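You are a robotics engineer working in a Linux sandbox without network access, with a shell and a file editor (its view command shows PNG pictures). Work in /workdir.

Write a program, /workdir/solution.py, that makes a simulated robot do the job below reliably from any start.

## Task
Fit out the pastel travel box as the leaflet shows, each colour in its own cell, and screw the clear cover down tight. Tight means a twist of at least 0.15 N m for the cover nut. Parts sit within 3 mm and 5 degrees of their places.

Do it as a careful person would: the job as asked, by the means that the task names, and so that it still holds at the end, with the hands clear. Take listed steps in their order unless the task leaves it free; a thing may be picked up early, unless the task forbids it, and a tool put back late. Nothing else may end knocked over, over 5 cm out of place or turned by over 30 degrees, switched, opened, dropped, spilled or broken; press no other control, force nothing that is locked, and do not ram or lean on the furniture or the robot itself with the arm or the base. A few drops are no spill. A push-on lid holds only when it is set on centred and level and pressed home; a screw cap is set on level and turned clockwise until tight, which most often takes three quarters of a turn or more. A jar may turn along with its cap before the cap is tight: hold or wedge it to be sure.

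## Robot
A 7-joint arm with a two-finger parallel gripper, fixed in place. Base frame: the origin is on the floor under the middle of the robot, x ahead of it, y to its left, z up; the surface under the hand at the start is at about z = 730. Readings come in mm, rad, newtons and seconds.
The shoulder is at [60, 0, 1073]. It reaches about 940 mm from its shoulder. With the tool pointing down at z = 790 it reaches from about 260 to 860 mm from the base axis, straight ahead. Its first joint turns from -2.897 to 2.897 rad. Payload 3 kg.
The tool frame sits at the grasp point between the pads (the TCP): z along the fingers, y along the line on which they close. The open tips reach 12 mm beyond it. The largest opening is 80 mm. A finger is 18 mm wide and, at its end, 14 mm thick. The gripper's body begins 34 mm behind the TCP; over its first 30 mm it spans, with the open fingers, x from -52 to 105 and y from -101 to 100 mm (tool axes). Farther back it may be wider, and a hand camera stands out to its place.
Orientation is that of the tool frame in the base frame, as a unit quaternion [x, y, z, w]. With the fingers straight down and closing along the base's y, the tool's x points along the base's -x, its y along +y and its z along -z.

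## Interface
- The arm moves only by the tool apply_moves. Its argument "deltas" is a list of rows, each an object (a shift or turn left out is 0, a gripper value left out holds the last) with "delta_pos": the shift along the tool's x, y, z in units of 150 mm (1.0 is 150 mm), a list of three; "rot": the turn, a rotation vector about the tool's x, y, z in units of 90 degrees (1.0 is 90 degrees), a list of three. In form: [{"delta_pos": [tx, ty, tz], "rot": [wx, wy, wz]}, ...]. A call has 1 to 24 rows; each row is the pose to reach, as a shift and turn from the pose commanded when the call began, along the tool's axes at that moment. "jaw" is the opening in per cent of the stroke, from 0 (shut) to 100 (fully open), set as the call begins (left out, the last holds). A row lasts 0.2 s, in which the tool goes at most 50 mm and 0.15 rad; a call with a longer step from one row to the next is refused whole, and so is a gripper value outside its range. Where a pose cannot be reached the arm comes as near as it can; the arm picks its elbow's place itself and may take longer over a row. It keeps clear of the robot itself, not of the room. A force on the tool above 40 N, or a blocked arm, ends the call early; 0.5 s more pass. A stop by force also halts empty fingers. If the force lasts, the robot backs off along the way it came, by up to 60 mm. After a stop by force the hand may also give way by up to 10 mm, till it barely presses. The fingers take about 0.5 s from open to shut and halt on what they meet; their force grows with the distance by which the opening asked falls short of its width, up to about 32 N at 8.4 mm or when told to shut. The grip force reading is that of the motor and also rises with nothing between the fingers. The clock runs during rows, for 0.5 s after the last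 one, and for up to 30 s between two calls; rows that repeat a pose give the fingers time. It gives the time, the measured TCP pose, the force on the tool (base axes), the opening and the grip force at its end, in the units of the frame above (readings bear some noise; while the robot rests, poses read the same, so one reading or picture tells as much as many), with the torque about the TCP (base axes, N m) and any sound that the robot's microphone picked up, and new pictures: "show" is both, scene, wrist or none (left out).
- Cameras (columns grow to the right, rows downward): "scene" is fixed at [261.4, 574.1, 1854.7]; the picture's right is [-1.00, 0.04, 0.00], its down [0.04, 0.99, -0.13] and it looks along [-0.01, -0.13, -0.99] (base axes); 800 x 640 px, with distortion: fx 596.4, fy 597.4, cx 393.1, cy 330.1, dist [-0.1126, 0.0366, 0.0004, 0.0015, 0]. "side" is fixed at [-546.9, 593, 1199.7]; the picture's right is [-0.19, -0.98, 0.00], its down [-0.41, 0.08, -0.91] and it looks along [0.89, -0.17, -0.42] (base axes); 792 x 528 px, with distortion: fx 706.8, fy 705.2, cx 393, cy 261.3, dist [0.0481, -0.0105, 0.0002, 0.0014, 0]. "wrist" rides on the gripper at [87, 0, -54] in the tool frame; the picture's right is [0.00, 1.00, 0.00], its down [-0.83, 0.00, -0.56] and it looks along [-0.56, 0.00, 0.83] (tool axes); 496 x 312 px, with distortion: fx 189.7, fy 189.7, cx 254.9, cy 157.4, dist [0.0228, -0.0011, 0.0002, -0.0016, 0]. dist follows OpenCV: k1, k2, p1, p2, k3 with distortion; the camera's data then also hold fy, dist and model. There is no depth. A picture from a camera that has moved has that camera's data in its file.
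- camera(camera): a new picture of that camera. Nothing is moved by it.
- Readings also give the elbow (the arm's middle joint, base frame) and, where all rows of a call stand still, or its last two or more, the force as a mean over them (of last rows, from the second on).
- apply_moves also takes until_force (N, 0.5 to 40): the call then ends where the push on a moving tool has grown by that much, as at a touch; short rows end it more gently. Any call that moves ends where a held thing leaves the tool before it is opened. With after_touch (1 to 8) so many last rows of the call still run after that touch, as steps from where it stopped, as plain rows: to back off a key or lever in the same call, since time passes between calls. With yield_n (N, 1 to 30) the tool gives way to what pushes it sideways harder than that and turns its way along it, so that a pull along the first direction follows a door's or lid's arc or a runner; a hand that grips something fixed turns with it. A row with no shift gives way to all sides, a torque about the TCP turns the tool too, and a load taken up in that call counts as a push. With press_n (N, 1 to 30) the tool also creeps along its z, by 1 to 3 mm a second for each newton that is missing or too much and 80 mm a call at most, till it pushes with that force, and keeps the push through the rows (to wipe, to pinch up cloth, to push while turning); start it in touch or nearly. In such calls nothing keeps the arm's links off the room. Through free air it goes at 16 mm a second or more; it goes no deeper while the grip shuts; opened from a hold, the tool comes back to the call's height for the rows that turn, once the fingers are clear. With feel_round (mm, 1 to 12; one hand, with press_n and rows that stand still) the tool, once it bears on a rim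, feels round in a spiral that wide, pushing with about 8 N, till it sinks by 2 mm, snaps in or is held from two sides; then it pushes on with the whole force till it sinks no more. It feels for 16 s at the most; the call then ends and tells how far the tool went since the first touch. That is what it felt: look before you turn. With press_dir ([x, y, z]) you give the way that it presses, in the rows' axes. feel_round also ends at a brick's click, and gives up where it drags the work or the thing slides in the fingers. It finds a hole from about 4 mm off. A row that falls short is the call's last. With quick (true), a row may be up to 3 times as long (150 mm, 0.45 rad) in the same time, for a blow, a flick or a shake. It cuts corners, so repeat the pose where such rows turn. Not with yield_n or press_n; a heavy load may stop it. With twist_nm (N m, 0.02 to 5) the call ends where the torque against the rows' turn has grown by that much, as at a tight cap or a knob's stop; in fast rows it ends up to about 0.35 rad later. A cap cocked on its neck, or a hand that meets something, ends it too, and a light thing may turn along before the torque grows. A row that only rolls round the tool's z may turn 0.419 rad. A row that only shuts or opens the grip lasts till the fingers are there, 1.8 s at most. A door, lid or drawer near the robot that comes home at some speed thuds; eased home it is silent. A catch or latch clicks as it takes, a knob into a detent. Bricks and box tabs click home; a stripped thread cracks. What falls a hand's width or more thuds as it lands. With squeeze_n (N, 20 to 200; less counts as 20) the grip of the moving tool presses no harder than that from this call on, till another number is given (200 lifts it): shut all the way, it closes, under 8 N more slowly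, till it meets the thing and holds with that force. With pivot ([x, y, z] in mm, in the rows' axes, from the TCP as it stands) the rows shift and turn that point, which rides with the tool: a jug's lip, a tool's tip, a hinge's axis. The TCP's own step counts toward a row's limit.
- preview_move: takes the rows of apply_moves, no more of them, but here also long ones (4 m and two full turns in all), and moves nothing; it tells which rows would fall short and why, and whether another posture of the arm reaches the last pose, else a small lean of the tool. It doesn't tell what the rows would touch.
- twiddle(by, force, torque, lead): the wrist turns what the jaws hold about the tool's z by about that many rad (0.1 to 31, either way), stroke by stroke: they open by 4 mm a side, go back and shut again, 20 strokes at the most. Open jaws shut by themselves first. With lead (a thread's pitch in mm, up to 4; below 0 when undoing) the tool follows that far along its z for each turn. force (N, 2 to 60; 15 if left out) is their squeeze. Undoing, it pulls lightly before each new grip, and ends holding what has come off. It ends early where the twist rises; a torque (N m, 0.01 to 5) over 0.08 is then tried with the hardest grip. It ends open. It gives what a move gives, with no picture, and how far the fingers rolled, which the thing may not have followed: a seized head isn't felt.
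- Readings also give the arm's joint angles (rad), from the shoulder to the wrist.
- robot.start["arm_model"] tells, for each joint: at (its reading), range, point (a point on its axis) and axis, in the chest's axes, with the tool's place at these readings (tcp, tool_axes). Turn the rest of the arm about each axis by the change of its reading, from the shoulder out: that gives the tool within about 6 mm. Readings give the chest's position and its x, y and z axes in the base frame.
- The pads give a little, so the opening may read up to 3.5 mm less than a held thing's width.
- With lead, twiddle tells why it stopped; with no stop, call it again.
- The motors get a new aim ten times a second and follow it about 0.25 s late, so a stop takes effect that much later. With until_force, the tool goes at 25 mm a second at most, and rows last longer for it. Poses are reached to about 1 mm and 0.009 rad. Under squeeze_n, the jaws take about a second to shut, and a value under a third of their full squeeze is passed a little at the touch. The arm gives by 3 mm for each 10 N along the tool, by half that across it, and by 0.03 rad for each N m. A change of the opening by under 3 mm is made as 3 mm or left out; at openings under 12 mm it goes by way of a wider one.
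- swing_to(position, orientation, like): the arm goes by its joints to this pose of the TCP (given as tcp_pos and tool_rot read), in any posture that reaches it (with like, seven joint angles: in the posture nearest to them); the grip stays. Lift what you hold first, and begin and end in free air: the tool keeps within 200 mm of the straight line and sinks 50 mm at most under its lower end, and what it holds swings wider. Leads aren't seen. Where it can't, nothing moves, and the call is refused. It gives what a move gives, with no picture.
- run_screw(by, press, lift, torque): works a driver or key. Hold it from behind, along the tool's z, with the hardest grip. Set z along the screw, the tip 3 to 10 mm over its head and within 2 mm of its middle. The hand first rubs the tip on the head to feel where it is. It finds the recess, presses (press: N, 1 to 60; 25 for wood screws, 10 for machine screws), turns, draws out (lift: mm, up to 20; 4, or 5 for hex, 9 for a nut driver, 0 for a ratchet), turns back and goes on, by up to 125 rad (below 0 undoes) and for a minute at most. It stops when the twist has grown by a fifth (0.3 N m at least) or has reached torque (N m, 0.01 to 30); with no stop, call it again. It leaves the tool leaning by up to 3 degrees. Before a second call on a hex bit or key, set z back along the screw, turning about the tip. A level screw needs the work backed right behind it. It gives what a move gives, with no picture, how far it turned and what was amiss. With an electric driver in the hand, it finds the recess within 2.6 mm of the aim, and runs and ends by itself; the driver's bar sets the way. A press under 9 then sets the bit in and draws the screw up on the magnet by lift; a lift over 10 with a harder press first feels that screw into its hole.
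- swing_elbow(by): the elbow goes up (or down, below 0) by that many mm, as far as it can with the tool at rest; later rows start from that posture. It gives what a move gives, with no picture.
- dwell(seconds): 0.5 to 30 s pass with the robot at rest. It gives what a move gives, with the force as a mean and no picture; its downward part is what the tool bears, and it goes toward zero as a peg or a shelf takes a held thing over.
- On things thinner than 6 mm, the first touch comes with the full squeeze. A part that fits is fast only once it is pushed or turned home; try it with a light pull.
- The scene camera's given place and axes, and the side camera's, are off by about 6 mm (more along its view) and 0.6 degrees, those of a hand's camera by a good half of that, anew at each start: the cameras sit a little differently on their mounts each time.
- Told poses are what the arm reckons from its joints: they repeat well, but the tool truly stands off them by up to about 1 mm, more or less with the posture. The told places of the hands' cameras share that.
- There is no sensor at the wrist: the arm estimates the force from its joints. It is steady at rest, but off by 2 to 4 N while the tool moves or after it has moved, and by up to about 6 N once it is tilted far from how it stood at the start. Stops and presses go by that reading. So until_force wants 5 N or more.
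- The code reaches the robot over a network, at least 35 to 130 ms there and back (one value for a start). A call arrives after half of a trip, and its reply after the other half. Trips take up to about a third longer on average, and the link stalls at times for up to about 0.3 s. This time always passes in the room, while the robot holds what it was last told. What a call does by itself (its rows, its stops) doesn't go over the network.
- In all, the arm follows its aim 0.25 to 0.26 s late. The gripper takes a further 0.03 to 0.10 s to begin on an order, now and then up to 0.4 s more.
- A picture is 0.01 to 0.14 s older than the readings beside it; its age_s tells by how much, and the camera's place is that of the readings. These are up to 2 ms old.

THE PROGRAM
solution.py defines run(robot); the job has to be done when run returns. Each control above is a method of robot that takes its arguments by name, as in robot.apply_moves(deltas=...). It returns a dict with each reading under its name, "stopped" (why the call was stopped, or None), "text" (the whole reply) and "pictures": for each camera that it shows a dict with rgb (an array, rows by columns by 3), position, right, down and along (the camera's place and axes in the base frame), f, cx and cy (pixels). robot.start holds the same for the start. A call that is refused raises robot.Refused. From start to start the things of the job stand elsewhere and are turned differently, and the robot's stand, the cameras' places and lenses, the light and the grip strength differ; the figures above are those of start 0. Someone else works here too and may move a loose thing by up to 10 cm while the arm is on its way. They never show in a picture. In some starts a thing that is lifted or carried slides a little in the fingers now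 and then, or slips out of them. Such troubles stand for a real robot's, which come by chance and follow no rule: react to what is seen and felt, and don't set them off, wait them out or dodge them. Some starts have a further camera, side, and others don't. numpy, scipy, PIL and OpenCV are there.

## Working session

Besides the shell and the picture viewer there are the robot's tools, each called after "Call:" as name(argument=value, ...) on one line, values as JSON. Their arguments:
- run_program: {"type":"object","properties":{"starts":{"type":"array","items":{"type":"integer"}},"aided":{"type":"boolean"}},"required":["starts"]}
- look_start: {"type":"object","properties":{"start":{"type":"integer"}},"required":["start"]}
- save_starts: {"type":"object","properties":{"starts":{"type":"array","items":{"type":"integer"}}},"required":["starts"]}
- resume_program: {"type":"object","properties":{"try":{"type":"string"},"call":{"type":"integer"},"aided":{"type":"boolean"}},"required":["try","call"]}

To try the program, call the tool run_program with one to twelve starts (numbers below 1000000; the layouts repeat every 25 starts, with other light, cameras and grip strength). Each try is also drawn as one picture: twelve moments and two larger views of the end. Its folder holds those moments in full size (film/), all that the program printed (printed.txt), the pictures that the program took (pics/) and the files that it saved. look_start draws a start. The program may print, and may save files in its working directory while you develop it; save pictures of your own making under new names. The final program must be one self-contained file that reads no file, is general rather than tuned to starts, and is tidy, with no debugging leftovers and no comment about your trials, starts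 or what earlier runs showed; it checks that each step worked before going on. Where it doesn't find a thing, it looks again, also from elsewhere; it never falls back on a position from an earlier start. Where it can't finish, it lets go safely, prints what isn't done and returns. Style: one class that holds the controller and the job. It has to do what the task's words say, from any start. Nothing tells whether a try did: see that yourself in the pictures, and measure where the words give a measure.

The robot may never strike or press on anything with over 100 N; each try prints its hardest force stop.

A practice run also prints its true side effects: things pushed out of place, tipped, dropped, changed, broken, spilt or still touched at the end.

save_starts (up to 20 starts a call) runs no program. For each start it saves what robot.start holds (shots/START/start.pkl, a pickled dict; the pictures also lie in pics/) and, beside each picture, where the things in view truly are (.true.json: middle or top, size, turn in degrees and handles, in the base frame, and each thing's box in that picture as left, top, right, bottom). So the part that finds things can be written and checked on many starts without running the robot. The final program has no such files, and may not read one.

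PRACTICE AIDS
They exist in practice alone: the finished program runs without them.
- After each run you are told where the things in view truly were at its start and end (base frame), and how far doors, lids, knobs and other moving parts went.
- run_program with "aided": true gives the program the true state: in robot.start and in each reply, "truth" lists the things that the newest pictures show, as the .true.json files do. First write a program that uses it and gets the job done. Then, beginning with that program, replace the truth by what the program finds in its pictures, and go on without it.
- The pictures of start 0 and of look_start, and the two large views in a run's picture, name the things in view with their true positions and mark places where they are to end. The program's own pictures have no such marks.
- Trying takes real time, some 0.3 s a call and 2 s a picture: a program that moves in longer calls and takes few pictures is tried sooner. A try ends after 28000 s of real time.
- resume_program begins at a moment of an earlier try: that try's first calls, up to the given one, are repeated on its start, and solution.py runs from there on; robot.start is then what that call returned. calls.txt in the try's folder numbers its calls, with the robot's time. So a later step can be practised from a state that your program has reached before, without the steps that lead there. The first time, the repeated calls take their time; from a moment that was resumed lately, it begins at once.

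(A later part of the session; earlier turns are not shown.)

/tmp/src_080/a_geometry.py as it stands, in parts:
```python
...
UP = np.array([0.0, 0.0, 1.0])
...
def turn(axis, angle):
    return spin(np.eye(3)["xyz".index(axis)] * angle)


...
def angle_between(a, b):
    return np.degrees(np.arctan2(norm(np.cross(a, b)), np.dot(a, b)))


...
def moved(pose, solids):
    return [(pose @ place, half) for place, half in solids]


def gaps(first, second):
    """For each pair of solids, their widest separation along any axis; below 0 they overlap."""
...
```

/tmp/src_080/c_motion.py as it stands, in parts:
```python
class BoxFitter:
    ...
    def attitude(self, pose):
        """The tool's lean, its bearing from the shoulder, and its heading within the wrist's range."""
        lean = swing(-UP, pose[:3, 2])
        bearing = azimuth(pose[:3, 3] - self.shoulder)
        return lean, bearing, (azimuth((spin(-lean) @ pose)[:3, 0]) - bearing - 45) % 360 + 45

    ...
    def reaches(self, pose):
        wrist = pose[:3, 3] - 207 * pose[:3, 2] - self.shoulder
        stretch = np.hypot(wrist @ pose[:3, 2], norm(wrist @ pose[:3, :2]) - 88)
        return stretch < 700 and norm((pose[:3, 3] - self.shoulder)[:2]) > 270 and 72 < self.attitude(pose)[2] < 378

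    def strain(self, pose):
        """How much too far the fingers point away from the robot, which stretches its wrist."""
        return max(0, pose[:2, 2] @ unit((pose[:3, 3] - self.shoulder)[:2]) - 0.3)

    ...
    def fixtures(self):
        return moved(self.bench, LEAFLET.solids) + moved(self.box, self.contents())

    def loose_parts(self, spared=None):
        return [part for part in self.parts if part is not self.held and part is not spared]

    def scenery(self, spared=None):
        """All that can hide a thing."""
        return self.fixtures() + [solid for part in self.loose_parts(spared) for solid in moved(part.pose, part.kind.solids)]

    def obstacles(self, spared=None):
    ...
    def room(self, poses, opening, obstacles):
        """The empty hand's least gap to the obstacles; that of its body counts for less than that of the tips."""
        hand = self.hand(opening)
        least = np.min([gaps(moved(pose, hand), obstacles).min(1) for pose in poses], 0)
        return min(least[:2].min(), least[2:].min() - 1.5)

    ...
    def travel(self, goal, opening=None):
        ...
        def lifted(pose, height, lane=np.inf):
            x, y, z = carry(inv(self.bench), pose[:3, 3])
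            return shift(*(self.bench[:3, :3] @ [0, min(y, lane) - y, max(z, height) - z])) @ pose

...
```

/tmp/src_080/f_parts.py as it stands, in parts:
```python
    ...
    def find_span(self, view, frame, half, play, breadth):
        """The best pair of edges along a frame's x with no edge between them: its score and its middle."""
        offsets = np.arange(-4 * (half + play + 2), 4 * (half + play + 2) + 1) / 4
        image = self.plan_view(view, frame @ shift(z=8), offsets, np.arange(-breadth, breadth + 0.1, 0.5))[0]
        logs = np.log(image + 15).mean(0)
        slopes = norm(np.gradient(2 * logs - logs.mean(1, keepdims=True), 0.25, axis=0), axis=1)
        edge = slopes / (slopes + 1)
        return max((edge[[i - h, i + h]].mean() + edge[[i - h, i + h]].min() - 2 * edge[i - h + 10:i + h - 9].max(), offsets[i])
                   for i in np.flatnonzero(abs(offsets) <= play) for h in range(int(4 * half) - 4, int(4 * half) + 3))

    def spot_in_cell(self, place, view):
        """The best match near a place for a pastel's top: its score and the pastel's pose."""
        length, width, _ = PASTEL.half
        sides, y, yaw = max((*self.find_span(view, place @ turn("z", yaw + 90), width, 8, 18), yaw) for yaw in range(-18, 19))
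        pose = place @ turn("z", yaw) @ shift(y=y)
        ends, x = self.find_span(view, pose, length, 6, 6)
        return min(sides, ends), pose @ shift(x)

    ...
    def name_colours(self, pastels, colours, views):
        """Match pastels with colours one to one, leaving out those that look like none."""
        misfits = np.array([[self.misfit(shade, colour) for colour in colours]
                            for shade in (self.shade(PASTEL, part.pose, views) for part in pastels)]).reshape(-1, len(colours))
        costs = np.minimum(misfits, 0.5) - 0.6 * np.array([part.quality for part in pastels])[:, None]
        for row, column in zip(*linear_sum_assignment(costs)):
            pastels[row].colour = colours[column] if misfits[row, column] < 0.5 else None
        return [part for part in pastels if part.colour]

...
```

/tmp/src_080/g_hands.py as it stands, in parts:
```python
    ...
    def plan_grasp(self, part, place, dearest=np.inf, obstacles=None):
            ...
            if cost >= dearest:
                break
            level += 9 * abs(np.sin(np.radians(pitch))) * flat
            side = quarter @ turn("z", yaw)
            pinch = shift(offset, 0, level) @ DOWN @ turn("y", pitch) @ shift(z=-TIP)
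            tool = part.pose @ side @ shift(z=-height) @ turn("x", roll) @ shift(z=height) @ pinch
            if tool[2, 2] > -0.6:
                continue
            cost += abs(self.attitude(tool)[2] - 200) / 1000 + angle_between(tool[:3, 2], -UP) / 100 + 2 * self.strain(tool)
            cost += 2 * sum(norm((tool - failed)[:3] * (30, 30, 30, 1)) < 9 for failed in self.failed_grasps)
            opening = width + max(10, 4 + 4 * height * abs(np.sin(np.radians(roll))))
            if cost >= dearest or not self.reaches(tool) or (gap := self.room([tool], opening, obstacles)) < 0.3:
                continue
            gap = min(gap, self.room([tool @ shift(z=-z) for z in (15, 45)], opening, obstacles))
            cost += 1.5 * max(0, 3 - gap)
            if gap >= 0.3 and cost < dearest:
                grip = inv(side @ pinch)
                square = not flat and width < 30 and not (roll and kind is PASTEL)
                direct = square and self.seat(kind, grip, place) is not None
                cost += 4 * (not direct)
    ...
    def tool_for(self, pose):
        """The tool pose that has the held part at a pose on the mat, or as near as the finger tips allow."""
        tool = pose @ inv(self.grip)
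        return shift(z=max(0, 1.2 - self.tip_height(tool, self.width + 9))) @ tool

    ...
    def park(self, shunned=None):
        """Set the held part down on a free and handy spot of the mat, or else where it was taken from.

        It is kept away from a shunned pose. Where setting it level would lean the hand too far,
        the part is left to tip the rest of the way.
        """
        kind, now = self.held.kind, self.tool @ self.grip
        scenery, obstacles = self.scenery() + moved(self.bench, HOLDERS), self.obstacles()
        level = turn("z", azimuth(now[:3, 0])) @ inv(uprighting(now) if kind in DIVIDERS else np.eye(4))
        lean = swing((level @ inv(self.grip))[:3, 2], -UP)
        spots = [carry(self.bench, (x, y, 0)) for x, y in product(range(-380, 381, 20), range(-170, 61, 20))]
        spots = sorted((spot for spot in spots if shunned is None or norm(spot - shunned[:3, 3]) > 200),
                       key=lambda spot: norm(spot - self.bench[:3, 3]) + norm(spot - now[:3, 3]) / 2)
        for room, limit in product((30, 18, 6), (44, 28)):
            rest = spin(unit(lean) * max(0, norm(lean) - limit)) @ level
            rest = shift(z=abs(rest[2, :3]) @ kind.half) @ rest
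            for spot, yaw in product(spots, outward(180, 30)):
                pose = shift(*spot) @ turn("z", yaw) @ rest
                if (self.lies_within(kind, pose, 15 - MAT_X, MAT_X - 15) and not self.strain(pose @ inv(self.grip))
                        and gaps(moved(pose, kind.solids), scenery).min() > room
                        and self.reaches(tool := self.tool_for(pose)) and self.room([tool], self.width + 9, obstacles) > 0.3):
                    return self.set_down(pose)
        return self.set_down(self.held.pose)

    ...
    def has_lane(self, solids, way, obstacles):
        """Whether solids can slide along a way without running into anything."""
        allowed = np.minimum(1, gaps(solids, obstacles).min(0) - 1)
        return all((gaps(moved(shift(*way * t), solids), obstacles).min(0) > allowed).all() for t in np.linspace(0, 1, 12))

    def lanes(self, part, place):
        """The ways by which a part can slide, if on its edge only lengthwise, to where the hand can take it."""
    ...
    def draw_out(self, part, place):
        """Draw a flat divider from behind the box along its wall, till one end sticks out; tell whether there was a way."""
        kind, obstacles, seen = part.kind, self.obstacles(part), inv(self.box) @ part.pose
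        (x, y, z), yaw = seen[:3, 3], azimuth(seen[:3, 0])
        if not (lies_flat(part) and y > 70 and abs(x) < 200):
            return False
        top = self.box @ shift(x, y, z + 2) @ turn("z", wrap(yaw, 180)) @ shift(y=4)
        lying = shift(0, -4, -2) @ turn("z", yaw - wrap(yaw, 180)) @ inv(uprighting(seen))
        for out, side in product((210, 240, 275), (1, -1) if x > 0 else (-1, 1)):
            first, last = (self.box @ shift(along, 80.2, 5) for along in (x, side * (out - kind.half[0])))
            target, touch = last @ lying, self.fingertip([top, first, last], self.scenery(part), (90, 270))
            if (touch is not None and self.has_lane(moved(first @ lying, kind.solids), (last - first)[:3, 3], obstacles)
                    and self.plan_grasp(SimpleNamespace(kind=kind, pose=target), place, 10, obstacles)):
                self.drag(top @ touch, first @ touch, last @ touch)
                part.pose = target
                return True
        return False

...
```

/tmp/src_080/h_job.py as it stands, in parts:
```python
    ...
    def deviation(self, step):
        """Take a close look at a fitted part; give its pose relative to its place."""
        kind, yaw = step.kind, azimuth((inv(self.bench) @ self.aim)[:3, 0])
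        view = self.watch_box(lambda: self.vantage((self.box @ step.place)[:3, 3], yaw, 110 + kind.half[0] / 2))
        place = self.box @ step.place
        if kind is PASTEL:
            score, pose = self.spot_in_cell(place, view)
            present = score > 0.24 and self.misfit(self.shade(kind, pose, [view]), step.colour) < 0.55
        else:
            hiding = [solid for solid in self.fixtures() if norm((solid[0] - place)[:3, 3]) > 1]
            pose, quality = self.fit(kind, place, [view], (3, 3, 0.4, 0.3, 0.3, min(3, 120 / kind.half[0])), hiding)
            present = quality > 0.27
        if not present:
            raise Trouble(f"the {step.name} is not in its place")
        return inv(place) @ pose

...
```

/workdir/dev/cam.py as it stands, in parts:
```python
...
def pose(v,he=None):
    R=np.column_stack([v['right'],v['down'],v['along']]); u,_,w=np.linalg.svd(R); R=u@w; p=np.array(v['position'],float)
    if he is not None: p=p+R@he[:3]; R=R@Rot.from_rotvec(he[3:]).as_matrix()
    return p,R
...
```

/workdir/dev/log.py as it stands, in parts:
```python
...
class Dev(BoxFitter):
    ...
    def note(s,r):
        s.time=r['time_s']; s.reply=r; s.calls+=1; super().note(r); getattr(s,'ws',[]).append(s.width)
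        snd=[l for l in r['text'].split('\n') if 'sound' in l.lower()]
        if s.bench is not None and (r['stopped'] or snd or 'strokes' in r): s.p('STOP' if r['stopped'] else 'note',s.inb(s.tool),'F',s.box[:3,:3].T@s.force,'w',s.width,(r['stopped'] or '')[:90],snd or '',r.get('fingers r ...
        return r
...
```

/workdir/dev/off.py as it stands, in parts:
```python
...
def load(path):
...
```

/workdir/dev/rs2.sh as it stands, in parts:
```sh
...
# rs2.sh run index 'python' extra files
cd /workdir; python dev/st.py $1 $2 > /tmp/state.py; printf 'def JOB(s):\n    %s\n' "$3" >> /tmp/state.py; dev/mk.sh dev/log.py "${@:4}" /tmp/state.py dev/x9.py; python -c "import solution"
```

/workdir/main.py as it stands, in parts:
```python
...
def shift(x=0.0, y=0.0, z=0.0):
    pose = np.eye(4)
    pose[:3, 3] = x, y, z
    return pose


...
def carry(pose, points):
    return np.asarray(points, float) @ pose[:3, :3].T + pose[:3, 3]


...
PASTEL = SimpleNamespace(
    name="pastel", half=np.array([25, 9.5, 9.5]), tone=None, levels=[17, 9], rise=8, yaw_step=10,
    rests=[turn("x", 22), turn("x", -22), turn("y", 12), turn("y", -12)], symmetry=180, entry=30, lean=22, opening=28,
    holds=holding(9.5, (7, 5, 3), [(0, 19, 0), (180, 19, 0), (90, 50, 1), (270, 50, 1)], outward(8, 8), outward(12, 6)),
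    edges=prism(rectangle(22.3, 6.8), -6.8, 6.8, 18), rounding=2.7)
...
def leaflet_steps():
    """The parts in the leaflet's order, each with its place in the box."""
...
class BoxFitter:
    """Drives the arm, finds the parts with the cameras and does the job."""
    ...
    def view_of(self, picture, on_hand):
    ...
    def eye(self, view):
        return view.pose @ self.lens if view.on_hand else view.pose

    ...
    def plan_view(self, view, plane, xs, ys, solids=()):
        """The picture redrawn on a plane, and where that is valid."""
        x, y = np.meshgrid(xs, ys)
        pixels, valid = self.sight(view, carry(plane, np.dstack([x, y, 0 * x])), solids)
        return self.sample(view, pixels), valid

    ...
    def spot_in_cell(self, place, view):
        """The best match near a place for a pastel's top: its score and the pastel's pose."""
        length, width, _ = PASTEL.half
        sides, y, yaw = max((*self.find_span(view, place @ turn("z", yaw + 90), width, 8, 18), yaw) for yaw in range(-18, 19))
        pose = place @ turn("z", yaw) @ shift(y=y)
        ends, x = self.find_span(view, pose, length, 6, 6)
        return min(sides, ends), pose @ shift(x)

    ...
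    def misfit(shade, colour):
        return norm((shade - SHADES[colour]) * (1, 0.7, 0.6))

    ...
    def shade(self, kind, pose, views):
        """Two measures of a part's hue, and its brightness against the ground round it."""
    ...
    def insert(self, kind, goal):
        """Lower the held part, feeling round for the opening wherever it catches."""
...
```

```bash
cd /workdir && for c in black grey white brown; do echo $c $(grep -h "inspect.* $c" runs/0{43,49,72,80}_*/dbg.txt | sed 's/.*\] //' | awk '{print $1}' | sort -n | head -24 | tr '\n' ' '); done; grep -n -A28 "== 16 black" runs/080_start201/dbg.txt | cut -c1-150 | head -70; grep -h "inspect" runs/080_start207/dbg.txt | tail -22 | cut -c1-100
```

```text
black 0.23 0.24 0.28 0.28 0.29 0.3 0.31 0.31 0.31 0.31 0.31 0.31 0.31 0.32 0.32 0.32 0.32 0.32 0.32 0.32 0.32 0.32 0.32 0.33
grey 0.26 0.26 0.29 0.3 0.3 0.3 0.31 0.31 0.32 0.33 0.33 0.33 0.33 0.33 0.33 0.33 0.33 0.34 0.34 0.34 0.35 0.35 0.35 0.35
white 0.56 0.57 0.57 0.58 0.58 0.62 0.62 0.63 0.63 0.64 0.65 0.65 0.66 0.67 0.67 0.69 0.69 0.69 0.69 0.69 0.69 0.69 0.7 0.7
brown 0.4 0.4 0.41 0.42 0.42 0.42 0.43 0.44 0.44 0.44 0.45 0.45 0.47 0.47 0.48 0.48 0.48 0.48 0.49 0.49 0.5 0.5 0.51 0.52
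254: 464  697.4  == 16 black real 1098
255- 466  702.0    locate [121] black [-356.0 -107.5 9.4 | 100.3 p0.0 r-0.0] 0.78
256- 468  703.6    locate [121, 122] black [-356.1 -107.4 9.6 | 100.0 p0.0 r0.0] 0.68
257- 472  708.9    take [-356.0 -107.5 23.9 | -79.7 p-0.0 r-0.0 v] gap 11.9 cost 0.0 direct True t 0.0 w 18.4 [-0.4 -0.0 14.4 | 180.0 p0.0 r0.0 v]
258- 475  713.9    box [123] [0.3 0.1 0.0 | -0.0 p0.0 r0.0] 0.62 0.64 
259- 475  713.9    grip 123 [-0.2 0.4 15.3 | -179.9 p0.2 r-0.0 v] 0.4 0.51 1.0
260- 477  715.2    box [124] [-0.3 -0.0 0.0 | 0.0 p0.0 r0.0] 0.6 0.61 
261- 477  715.2    grip 124 [1.8 0.4 16.2 | -179.9 p2.6 r-0.1 v] 0.15 0.34 3.1
262- 480  717.5    box [125] [0.1 -0.1 0.0 | -0.0 p0.0 r0.0] 0.56 0.61 
263- 480  717.5    grip 125 [1.7 0.4 16.0 | -179.9 p2.6 r-0.0 v] 0.36 0.4 0.2
264- 481  718.4    goal [96.9 -38.4 44.2 | -179.9 p-2.6 r-0.1 v] off [-0.7 -0.0 -16.5 | -0.1 p-0.2 r0.1]
265- 486  723.3    box [126] [-0.4 0.0 0.0 | -0.0 p0.0 r0.0] 0.6 0.64 
266- 486  723.3    inspect 126 [2.8 0.2 0.0 | -0.0 p0.0 r0.0] 0.31 black
267- 486  723.3    drag [98.7 -44.1 40.0 | 90.8 p0.0 r0.0 v] -> [95.9 -44.4 40.0 | 90.8 p0.0 r0.0 v]
268- 491  737.1    STOP [98.5 -37.4 40.3 | 90.0 p0.0 r0.0 v] F [-0.5 -0.6  1.5] w 0.0 stopped in row 8: the force on the tool changed by as much as wa
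269- 497  745.6    box [127] [0.7 -0.3 0.0 | -0.1 p0.0 r0.0] 0.55 0.54 
270- 497  745.6    inspect 127 [0.0 0.0 0.0 | 0.0 p0.0 r0.0] 0.23 black
271- 497  745.6    TROUBLE the black pastel is not in its place
272- 497  745.6  == recover
273- 502  755.8  box [128] [-0.2 0.0 0.0 | 0.1 p0.0 r0.0] 0.62 0.62 
274- 502  755.8  box [128] [-0.2 0.0 0.0 | 0.1 p0.0 r0.0] 0.63 0.62 
275- 502  755.8  regain 128 [-0.2 0.0 0.0 | 0.1 p0.0 r0.0]
276- 551  817.4  survey 4 to pic 152
277- 551  817.4      cover 0.6 [282.0 0.5 3.0 | 90.0 p-0.0 r-0.1]
278- 551  817.4      black 0.42 [96.7 -44.4 18.8 | 1.5 p1.5 r-0.2]
279- 551  817.4      nut 0.6 [412.2 97.5 7.1 | -0.0 p0.0 r0.0]
280- 551  817.4      nut 0.59 [411.5 -117.3 7.6 | -0.0 p0.0 r0.0]
281: 551  817.4  == 16 black real 1224
282- 553  837.3    box [153] [-0.4 -0.5 0.0 | 0.1 p0.0 r0.0] 0.56 0.54 
283- 553  837.3    inspect 153 [1.2 0.3 0.0 | 0.0 p0.0 r0.0] 0.34 black
284- 555  839.8  box [154] [0.4 0.4 0.0 | -0.1 p0.0 r0.0] 0.56 0.6 
285- 555  839.8  inspect 154 [0.5 -0.2 0.0 | -0.0 p0.0 r0.0] 0.63 yellow
286- 557  841.7  box [155] [-0.2 -0.1 0.0 | -0.1 p0.0 r0.0] 0.56 0.59 
287- 557  841.7  inspect 155 [-0.5 -0.0 0.0 | 1.0 p0.0 r0.0] 0.72 orange
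288- 559  843.7  box [156] [-0.1 0.3 0.0 | -0.0 p0.0 r0.0] 0.55 0.6 
289- 559  843.7  inspect 156 [-0.5 -0.2 0.0 | 0.0 p0.0 r0.0] 0.71 red
290- 561  845.7  box [157] [0.0 -0.3 0.0 | -0.0 p0.0 r0.0] 0.56 0.59 
291- 561  845.7  inspect 157 [-0.5 0.0 0.0 | 0.0 p0.0 r0.0] 0.56 pink
292- 563  848.2  box [158] [0.4 0.3 0.0 | 0.1 p0.0 r0.0] 0.58 0.6 
293- 563  848.2  inspect 158 [-1.0 0.5 0.0 | 0.0 p0.0 r0.0] 0.49 green
294- 565  850.0  box [159] [-0.3 0.0 0.0 | 0.1 p0.0 r0.0] 0.58 0.62 
295- 565  850.0  inspect 159 [-1.2 0.2 0.0 | 0.0 p0.0 r0.0] 0.77 teal
296- 567  851.8  box [160] [-0.1 -0.1 0.0 | -0.0 p0.0 r0.0] 0.57 0.61 
297- 567  851.8  inspect 160 [-0.0 0.2 0.0 | 0.0 p0.0 r0.0] 0.78 blue
298- 569  853.7  box [161] [0.1 -0.1 0.0 | 0.0 p0.0 r0.0] 0.56 0.59 
299- 569  853.7  inspect 161 [-0.7 0.2 0.0 | -0.0 p0.0 r0.0] 0.59 purple
300- 571  856.3  box [162] [-0.2 0.2 0.0 | 0.0 p0.0 r0.0] 0.57 0.59 
301- 571  856.3  inspect 162 [0.5 0.0 0.0 | 1.0 p0.0 r0.0] 0.69 white
302- 573  858.2  box [163] [0.2 -0.0 0.0 | 0.0 p0.0 r0.0] 0.59 0.61 
303- 573  858.2  inspect 163 [-1.2 0.0 0.0 | 0.0 p0.0 r0.0] 0.36 grey
304- 575  860.2  box [164] [-0.0 -0.2 0.0 | 0.0 p0.0 r0.0] 0.58 0.59 
305- 575  860.2  inspect 164 [1.0 0.5 0.0 | -0.0 p0.0 r0.0] 0.48 brown
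306- 577  862.0  box [165] [-0.1 -0.1 0.0 | 0.0 p0.0 r0.0] 0.59 0.58 
307- 577  862.0  inspect 165 [1.2 0.0 0.0 | 0.0 p0.0 r0.0] 0.33 black
308- 577  862.0  == 17 cover real 1265
309- 579  864.6    locate [166]  [282.7 0.4 2.9 | 90.1 p-0.1 r0.0] 0.64
 408  635.5    inspect 118 [0.3 -0.5 0.0 | -0.0 p0.0 r0.0] 0.81 blue
 427  657.6    inspect 123 [-1.3 -0.5 0.0 | 0.0 p0.0 r0.0] 0.66 purple
 446  680.7    inspect 128 [-1.0 -0.2 0.0 | -0.0 p0.0 r0.0] 0.63 white
 466  703.0    inspect 134 [-2.3 0.5 0.0 | 1.0 p0.0 r0.0] 0.38 grey
 477  725.1    inspect 135 [-1.2 0.2 0.0 | 0.0 p0.0 r0.0] 0.45 grey
 496  747.1    inspect 140 [1.0 0.2 0.0 | 0.0 p0.0 r0.0] 0.6 brown
 515  768.3    inspect 145 [-0.0 -0.2 0.0 | 0.0 p0.0 r0.0] 0.32 black
 517  771.7  inspect 146 [0.2 0.0 0.0 | 0.0 p0.0 r0.0] 0.79 yellow
 519  773.9  inspect 147 [0.5 0.2 0.0 | -0.0 p0.0 r0.0] 0.75 orange
 521  775.9  inspect 148 [1.2 0.0 0.0 | 0.0 p0.0 r0.0] 0.7 red
 523  778.6  inspect 149 [-0.0 -0.2 0.0 | -0.0 p0.0 r0.0] 0.72 pink
 526  782.2  inspect 150 [1.0 0.0 0.0 | -0.0 p0.0 r0.0] 0.58 green
 528  784.2  inspect 151 [0.5 0.5 0.0 | -1.0 p0.0 r0.0] 0.83 teal
 530  786.2  inspect 152 [0.0 -0.5 0.0 | -0.0 p0.0 r0.0] 0.87 blue
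 532  788.0  inspect 153 [-1.5 -0.5 0.0 | -0.0 p0.0 r0.0] 0.67 purple
 534  790.4  inspect 154 [-0.7 -0.2 0.0 | 0.0 p0.0 r0.0] 0.92 white
 536  792.1  inspect 155 [-1.3 0.0 0.0 | 0.0 p0.0 r0.0] 0.5 grey
 538  794.1  inspect 156 [1.0 0.2 0.0 | -0.0 p0.0 r0.0] 0.57 brown
 540  796.0  inspect 157 [0.0 -0.2 0.0 | 0.0 p0.0 r0.0] 0.32 black
 558  818.4    inspect 162 [-0.5 0.6 0.2 | 0.2 p-0.0 r-0.0] 0.69 
 792 1057.9    inspect 170 [0.0 -0.6 -0.0 | -0.1 p-0.0 r0.0] 0.59 
1026 1302.1    inspect 178 [0.2 -0.0 -0.2 | 0.1 p-0.0 r0.0] 0.54 
```

```bash
cd /workdir && cat > dev/emp.py <<'EOF'
import sys,pickle,glob,numpy as np,cv2
sys.path.insert(0,'.')
from main import *
from multiprocessing import Pool
def one(p):
    L=pickle.load(open(p+'/log.pkl','rb')); s=BoxFitter.__new__(BoxFitter); s.lens=L['lens']; s.white=L['white']; st=leaflet_steps(); o=[]; ims=[]
    for i,e in enumerate(L['log'][:-1]):
        if e['tag']!='inspect' or e['done'][17] or not e['done'][4] or e['held']: continue
        s.tool=e['tool']; s.width=e['width']; v=s.view_of(e,True); box=L['log'][i+1]['box']; eye=s.eye(v)
        gaze=eye[:3,3]+(s.tool[:3,:3]@[-0.375,0,0.927])*135/0.99; g=carry(inv(box),gaze)
        k=min(range(5,17),key=lambda k:norm((st[k].place[:3,3]-g)[:2]))
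        sc,po=s.spot_in_cell(box@st[k].place,v); o.append(('P',st[k].colour,sc,s.misfit(s.shade(PASTEL,po,[v]),st[k].colour)))
        if k in(14,16) and not e['done'][k]:
            ims.append(s.plan_view(v,box@st[k].place@shift(z=8),np.arange(-36,36,.33),np.arange(22,-22,-.33))[0])
        if k<16 and (k-5)%4<3 and not e['done'][k+1]:
            sc,po=s.spot_in_cell(box@st[k+1].place,v); sh=s.shade(PASTEL,po,[v]); o.append(('E',st[k+1].colour,sc,*[s.misfit(sh,c) for c in('white','grey','brown','black')]))
    return o,ims[:1]+ims[-1:]
R=Pool(6).map(one,sorted(glob.glob('runs/080_*')))
o=[x for r in R for x in r[0]]
E=np.array([x[2:] for x in o if x[0]=='E']); print('empty',len(E),np.percentile(E,[0,5,50,95,100],axis=0).round(2))
for c in ('white','grey','brown','black'):
    P=np.array([x[2:] for x in o if x[0]=='P' and x[1]==c]); print(c,len(P),np.percentile(P,[0,5,50,95,100],axis=0).round(2).T)
im=[i for r in R for i in r[1]]
cv2.imwrite('/tmp/r.png',np.uint8(np.vstack([np.hstack(im[i:i+4]) for i in range(0,24,4)])[...,::-1]))
EOF
python dev/emp.py
```

```text
empty 117 [[-0.4   0.03  0.04  0.36  0.15]
 [-0.29  0.09  0.06  0.39  0.17]
 [ 0.02  0.25  0.13  0.46  0.57]
 [ 0.11  0.72  0.45  0.53  0.72]
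 [ 0.13  0.92  0.65  0.63  0.85]]
white 24 [[0.63 0.64 0.8  0.94 0.97]
 [0.08 0.09 0.18 0.23 0.25]]
grey 28 [[0.33 0.34 0.4  0.5  0.5 ]
 [0.12 0.13 0.23 0.34 0.35]]
brown 25 [[0.4  0.43 0.56 0.7  0.71]
 [0.14 0.17 0.3  0.39 0.4 ]]
black 27 [[0.23 0.3  0.39 0.58 0.6 ]
 [0.09 0.1  0.21 0.36 0.38]]
```

View /tmp/r.png

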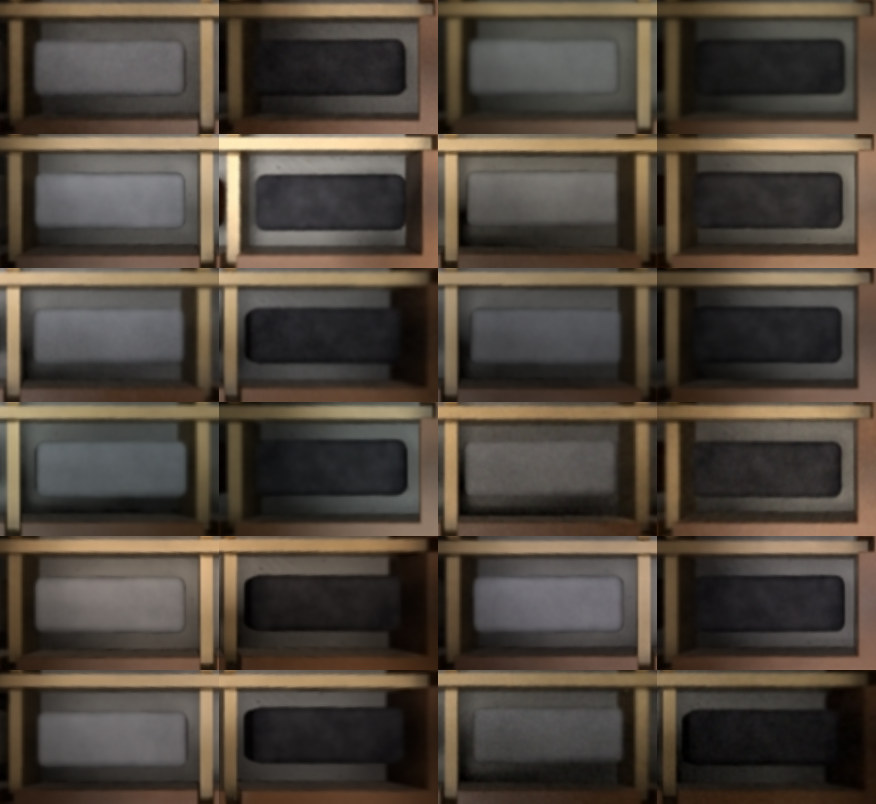

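```bash
cd /workdir && sed -i 's/present = score > 0.24 and/present = score > 0.18 and/' src/h_job.py && dev/mk.sh && awk 'length>122{print FILENAME": "FNR": "length}' src/*.py; python - <<'EOF'
import ast,re
t=open('/workdir/main.py').read(); tree=ast.parse(t)
names=[n.name for n in ast.walk(tree) if isinstance(n,ast.FunctionDef)]+[x.id for n in tree.body if isinstance(n,ast.Assign) for tg in n.targets for x in ast.walk(tg) if isinstance(x,ast.Name)]
for n in names:
    if len(re.findall(r'\b'+n+r'\b',t))<2: print('unused',n)
for a in set(re.findall(r'self\.(\w+)',t)):
    loads=[n for n in ast.walk(tree) if isinstance(n,ast.Attribute) and n.attr==a and isinstance(n.ctx,ast.Load)]
    if not loads: print('never read',a)
for f in ast.walk(tree):
    if isinstance(f,ast.FunctionDef):
        st={n.id for n in ast.walk(f) if isinstance(n,ast.Name) and isinstance(n.ctx,ast.Store)}|{a.arg for a in f.args.args}
        ld={n.id for n in ast.walk(f) if isinstance(n,ast.Name) and isinstance(n.ctx,ast.Load)}
        if st-ld-{'_','self'}: print(f.name,st-ld-{'_'})
EOF
grep -n "\.force\|\.quality" src/*.py | cut -c1-140
```

```text
src/c_motion.py: 105: 125
src/f_parts.py: 73: 128
src/f_parts.py: 79: 126
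src/f_parts.py: 157: 127
src/g_hands.py: 31: 124
src/g_hands.py: 156: 126
src/g_hands.py: 193: 123
src/g_hands.py: 232: 124
unused run
unused __init__
never read force
travel {'x'}
lifted {'x'}
src/c_motion.py:22:        self.width, self.force = reply["width"], np.array(reply["ft_force"])
src/f_parts.py:158:        costs = np.minimum(misfits, 0.5) - 0.6 * np.array([part.quality for part in pastels])[:, None]
src/g_hands.py:57:        part.pose, part.quality = pose, quality
```

```bash
cd /workdir && python - <<'EOF'
def rep(p,a,b):
    t=open(p).read(); assert t.count(a)==1,(p,a); open(p,'w').write(t.replace(a,b))
rep('src/c_motion.py','''        self.width, self.force = reply["width"], np.array(reply["ft_force"])
        self.joints = np.array(reply["joint angles"])
''','''        self.width, self.joints = reply["width"], np.array(reply["joint angles"])
''')
rep('src/c_motion.py','''            x, y, z = carry(inv(self.bench), pose[:3, 3])
            return shift(*(self.bench''','''            _, y, z = carry(inv(self.bench), pose[:3, 3])
            return shift(*(self.bench''')
rep('src/c_motion.py','''        return self.fixtures() + [solid for part in self.loose_parts(spared) for solid in moved(part.pose, part.kind.solids)]
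''','''        loose = [solid for part in self.loose_parts(spared) for solid in moved(part.pose, part.kind.solids)]
        return self.fixtures() + loose
''')
rep('src/f_parts.py','''        return max((edge[[i - h, i + h]].mean() + edge[[i - h, i + h]].min() - 2 * edge[i - h + 10:i + h - 9].max(), offsets[i])
                   for i in np.flatnonzero(abs(offsets) <= play) for h in range(int(4 * half) - 4, int(4 * half) + 3))
''','''        spans = [(i - h, i + h) for i in np.flatnonzero(abs(offsets) <= play)
                 for h in range(int(4 * half) - 4, int(4 * half) + 3)]
        return max((edge[[a, b]].mean() + edge[[a, b]].min() - 2 * edge[a + 10:b - 9].max(), offsets[[a, b]].mean())
                   for a, b in spans)
''')
rep('src/f_parts.py','''        sides, y, yaw = max((*self.find_span(view, place @ turn("z", yaw + 90), width, 8, 18), yaw) for yaw in range(-18, 19))
''','''        sides, y, yaw = max((*self.find_span(view, place @ turn("z", yaw + 90), width, 8, 18), yaw)
                            for yaw in range(-18, 19))
''')
rep('src/f_parts.py','''        misfits = np.array([[self.misfit(shade, colour) for colour in colours]
                            for shade in (self.shade(PASTEL, part.pose, views) for part in pastels)]).reshape(-1, len(colours))
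''','''        shades = [self.shade(PASTEL, part.pose, views) for part in pastels]
        misfits = np.array([[self.misfit(shade, colour) for colour in colours] for shade in shades])
        misfits = misfits.reshape(len(pastels), len(colours))
''')
rep('src/g_hands.py','''            cost += abs(self.attitude(tool)[2] - 200) / 1000 + angle_between(tool[:3, 2], -UP) / 100 + 2 * self.strain(tool)
            cost += 2 * sum(norm((tool - failed)[:3] * (30, 30, 30, 1)) < 9 for failed in self.failed_grasps)
''','''            cost += abs(self.attitude(tool)[2] - 200) / 1000 + angle_between(tool[:3, 2], -UP) / 100
            cost += 2 * self.strain(tool)
            cost += 2 * sum(norm((tool - failed)[:3] * (30, 30, 30, 1)) < 9 for failed in self.failed_grasps)
''')
rep('src/g_hands.py','''                        and gaps(moved(pose, kind.solids), scenery).min() > room
                        and self.reaches(tool := self.tool_for(pose)) and self.room([tool], self.width + 9, obstacles) > 0.3):
''','''                        and gaps(moved(pose, kind.solids), scenery).min() > room
                        and self.reaches(tool := self.tool_for(pose))
                        and self.room([tool], self.width + 9, obstacles) > 0.3):
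''')
rep('src/g_hands.py','''        return all((gaps(moved(shift(*way * t), solids), obstacles).min(0) > allowed).all() for t in np.linspace(0, 1, 12))
''','''        return all((gaps(moved(shift(*way * t), solids), obstacles).min(0) > allowed).all()
                   for t in np.linspace(0, 1, 12))
''')
rep('src/g_hands.py','''"""Draw a flat divider from behind the box along its wall, till one end sticks out; tell whether there was a way."""''',
'''"""Draw a flat divider out from behind the box, along its wall; tell whether there was a way."""''')
rep('dev/log.py',"s.time=r['time_s'];","s.time=r['time_s']; s.force=np.array(r['ft_force']);")
EOF
dev/mk.sh dev/log.py; python -c "import solution"; awk 'length>120{print FILENAME": "FNR": "length}' src/*.py; python dev/emp.py
```

```text
src/b_constants.py: 78: 121
src/b_constants.py: 101: 122
empty 117 [[-0.4   0.03  0.04  0.36  0.15]
 [-0.29  0.09  0.06  0.39  0.17]
 [ 0.02  0.25  0.13  0.46  0.57]
 [ 0.11  0.72  0.45  0.53  0.72]
 [ 0.13  0.92  0.65  0.63  0.85]]
white 24 [[0.63 0.64 0.8  0.94 0.97]
 [0.08 0.09 0.18 0.23 0.25]]
grey 28 [[0.33 0.34 0.4  0.5  0.5 ]
 [0.12 0.13 0.23 0.34 0.35]]
brown 25 [[0.4  0.43 0.56 0.7  0.71]
 [0.14 0.17 0.3  0.39 0.4 ]]
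black 27 [[0.23 0.3  0.39 0.58 0.6 ]
 [0.09 0.1  0.21 0.36 0.38]]
```

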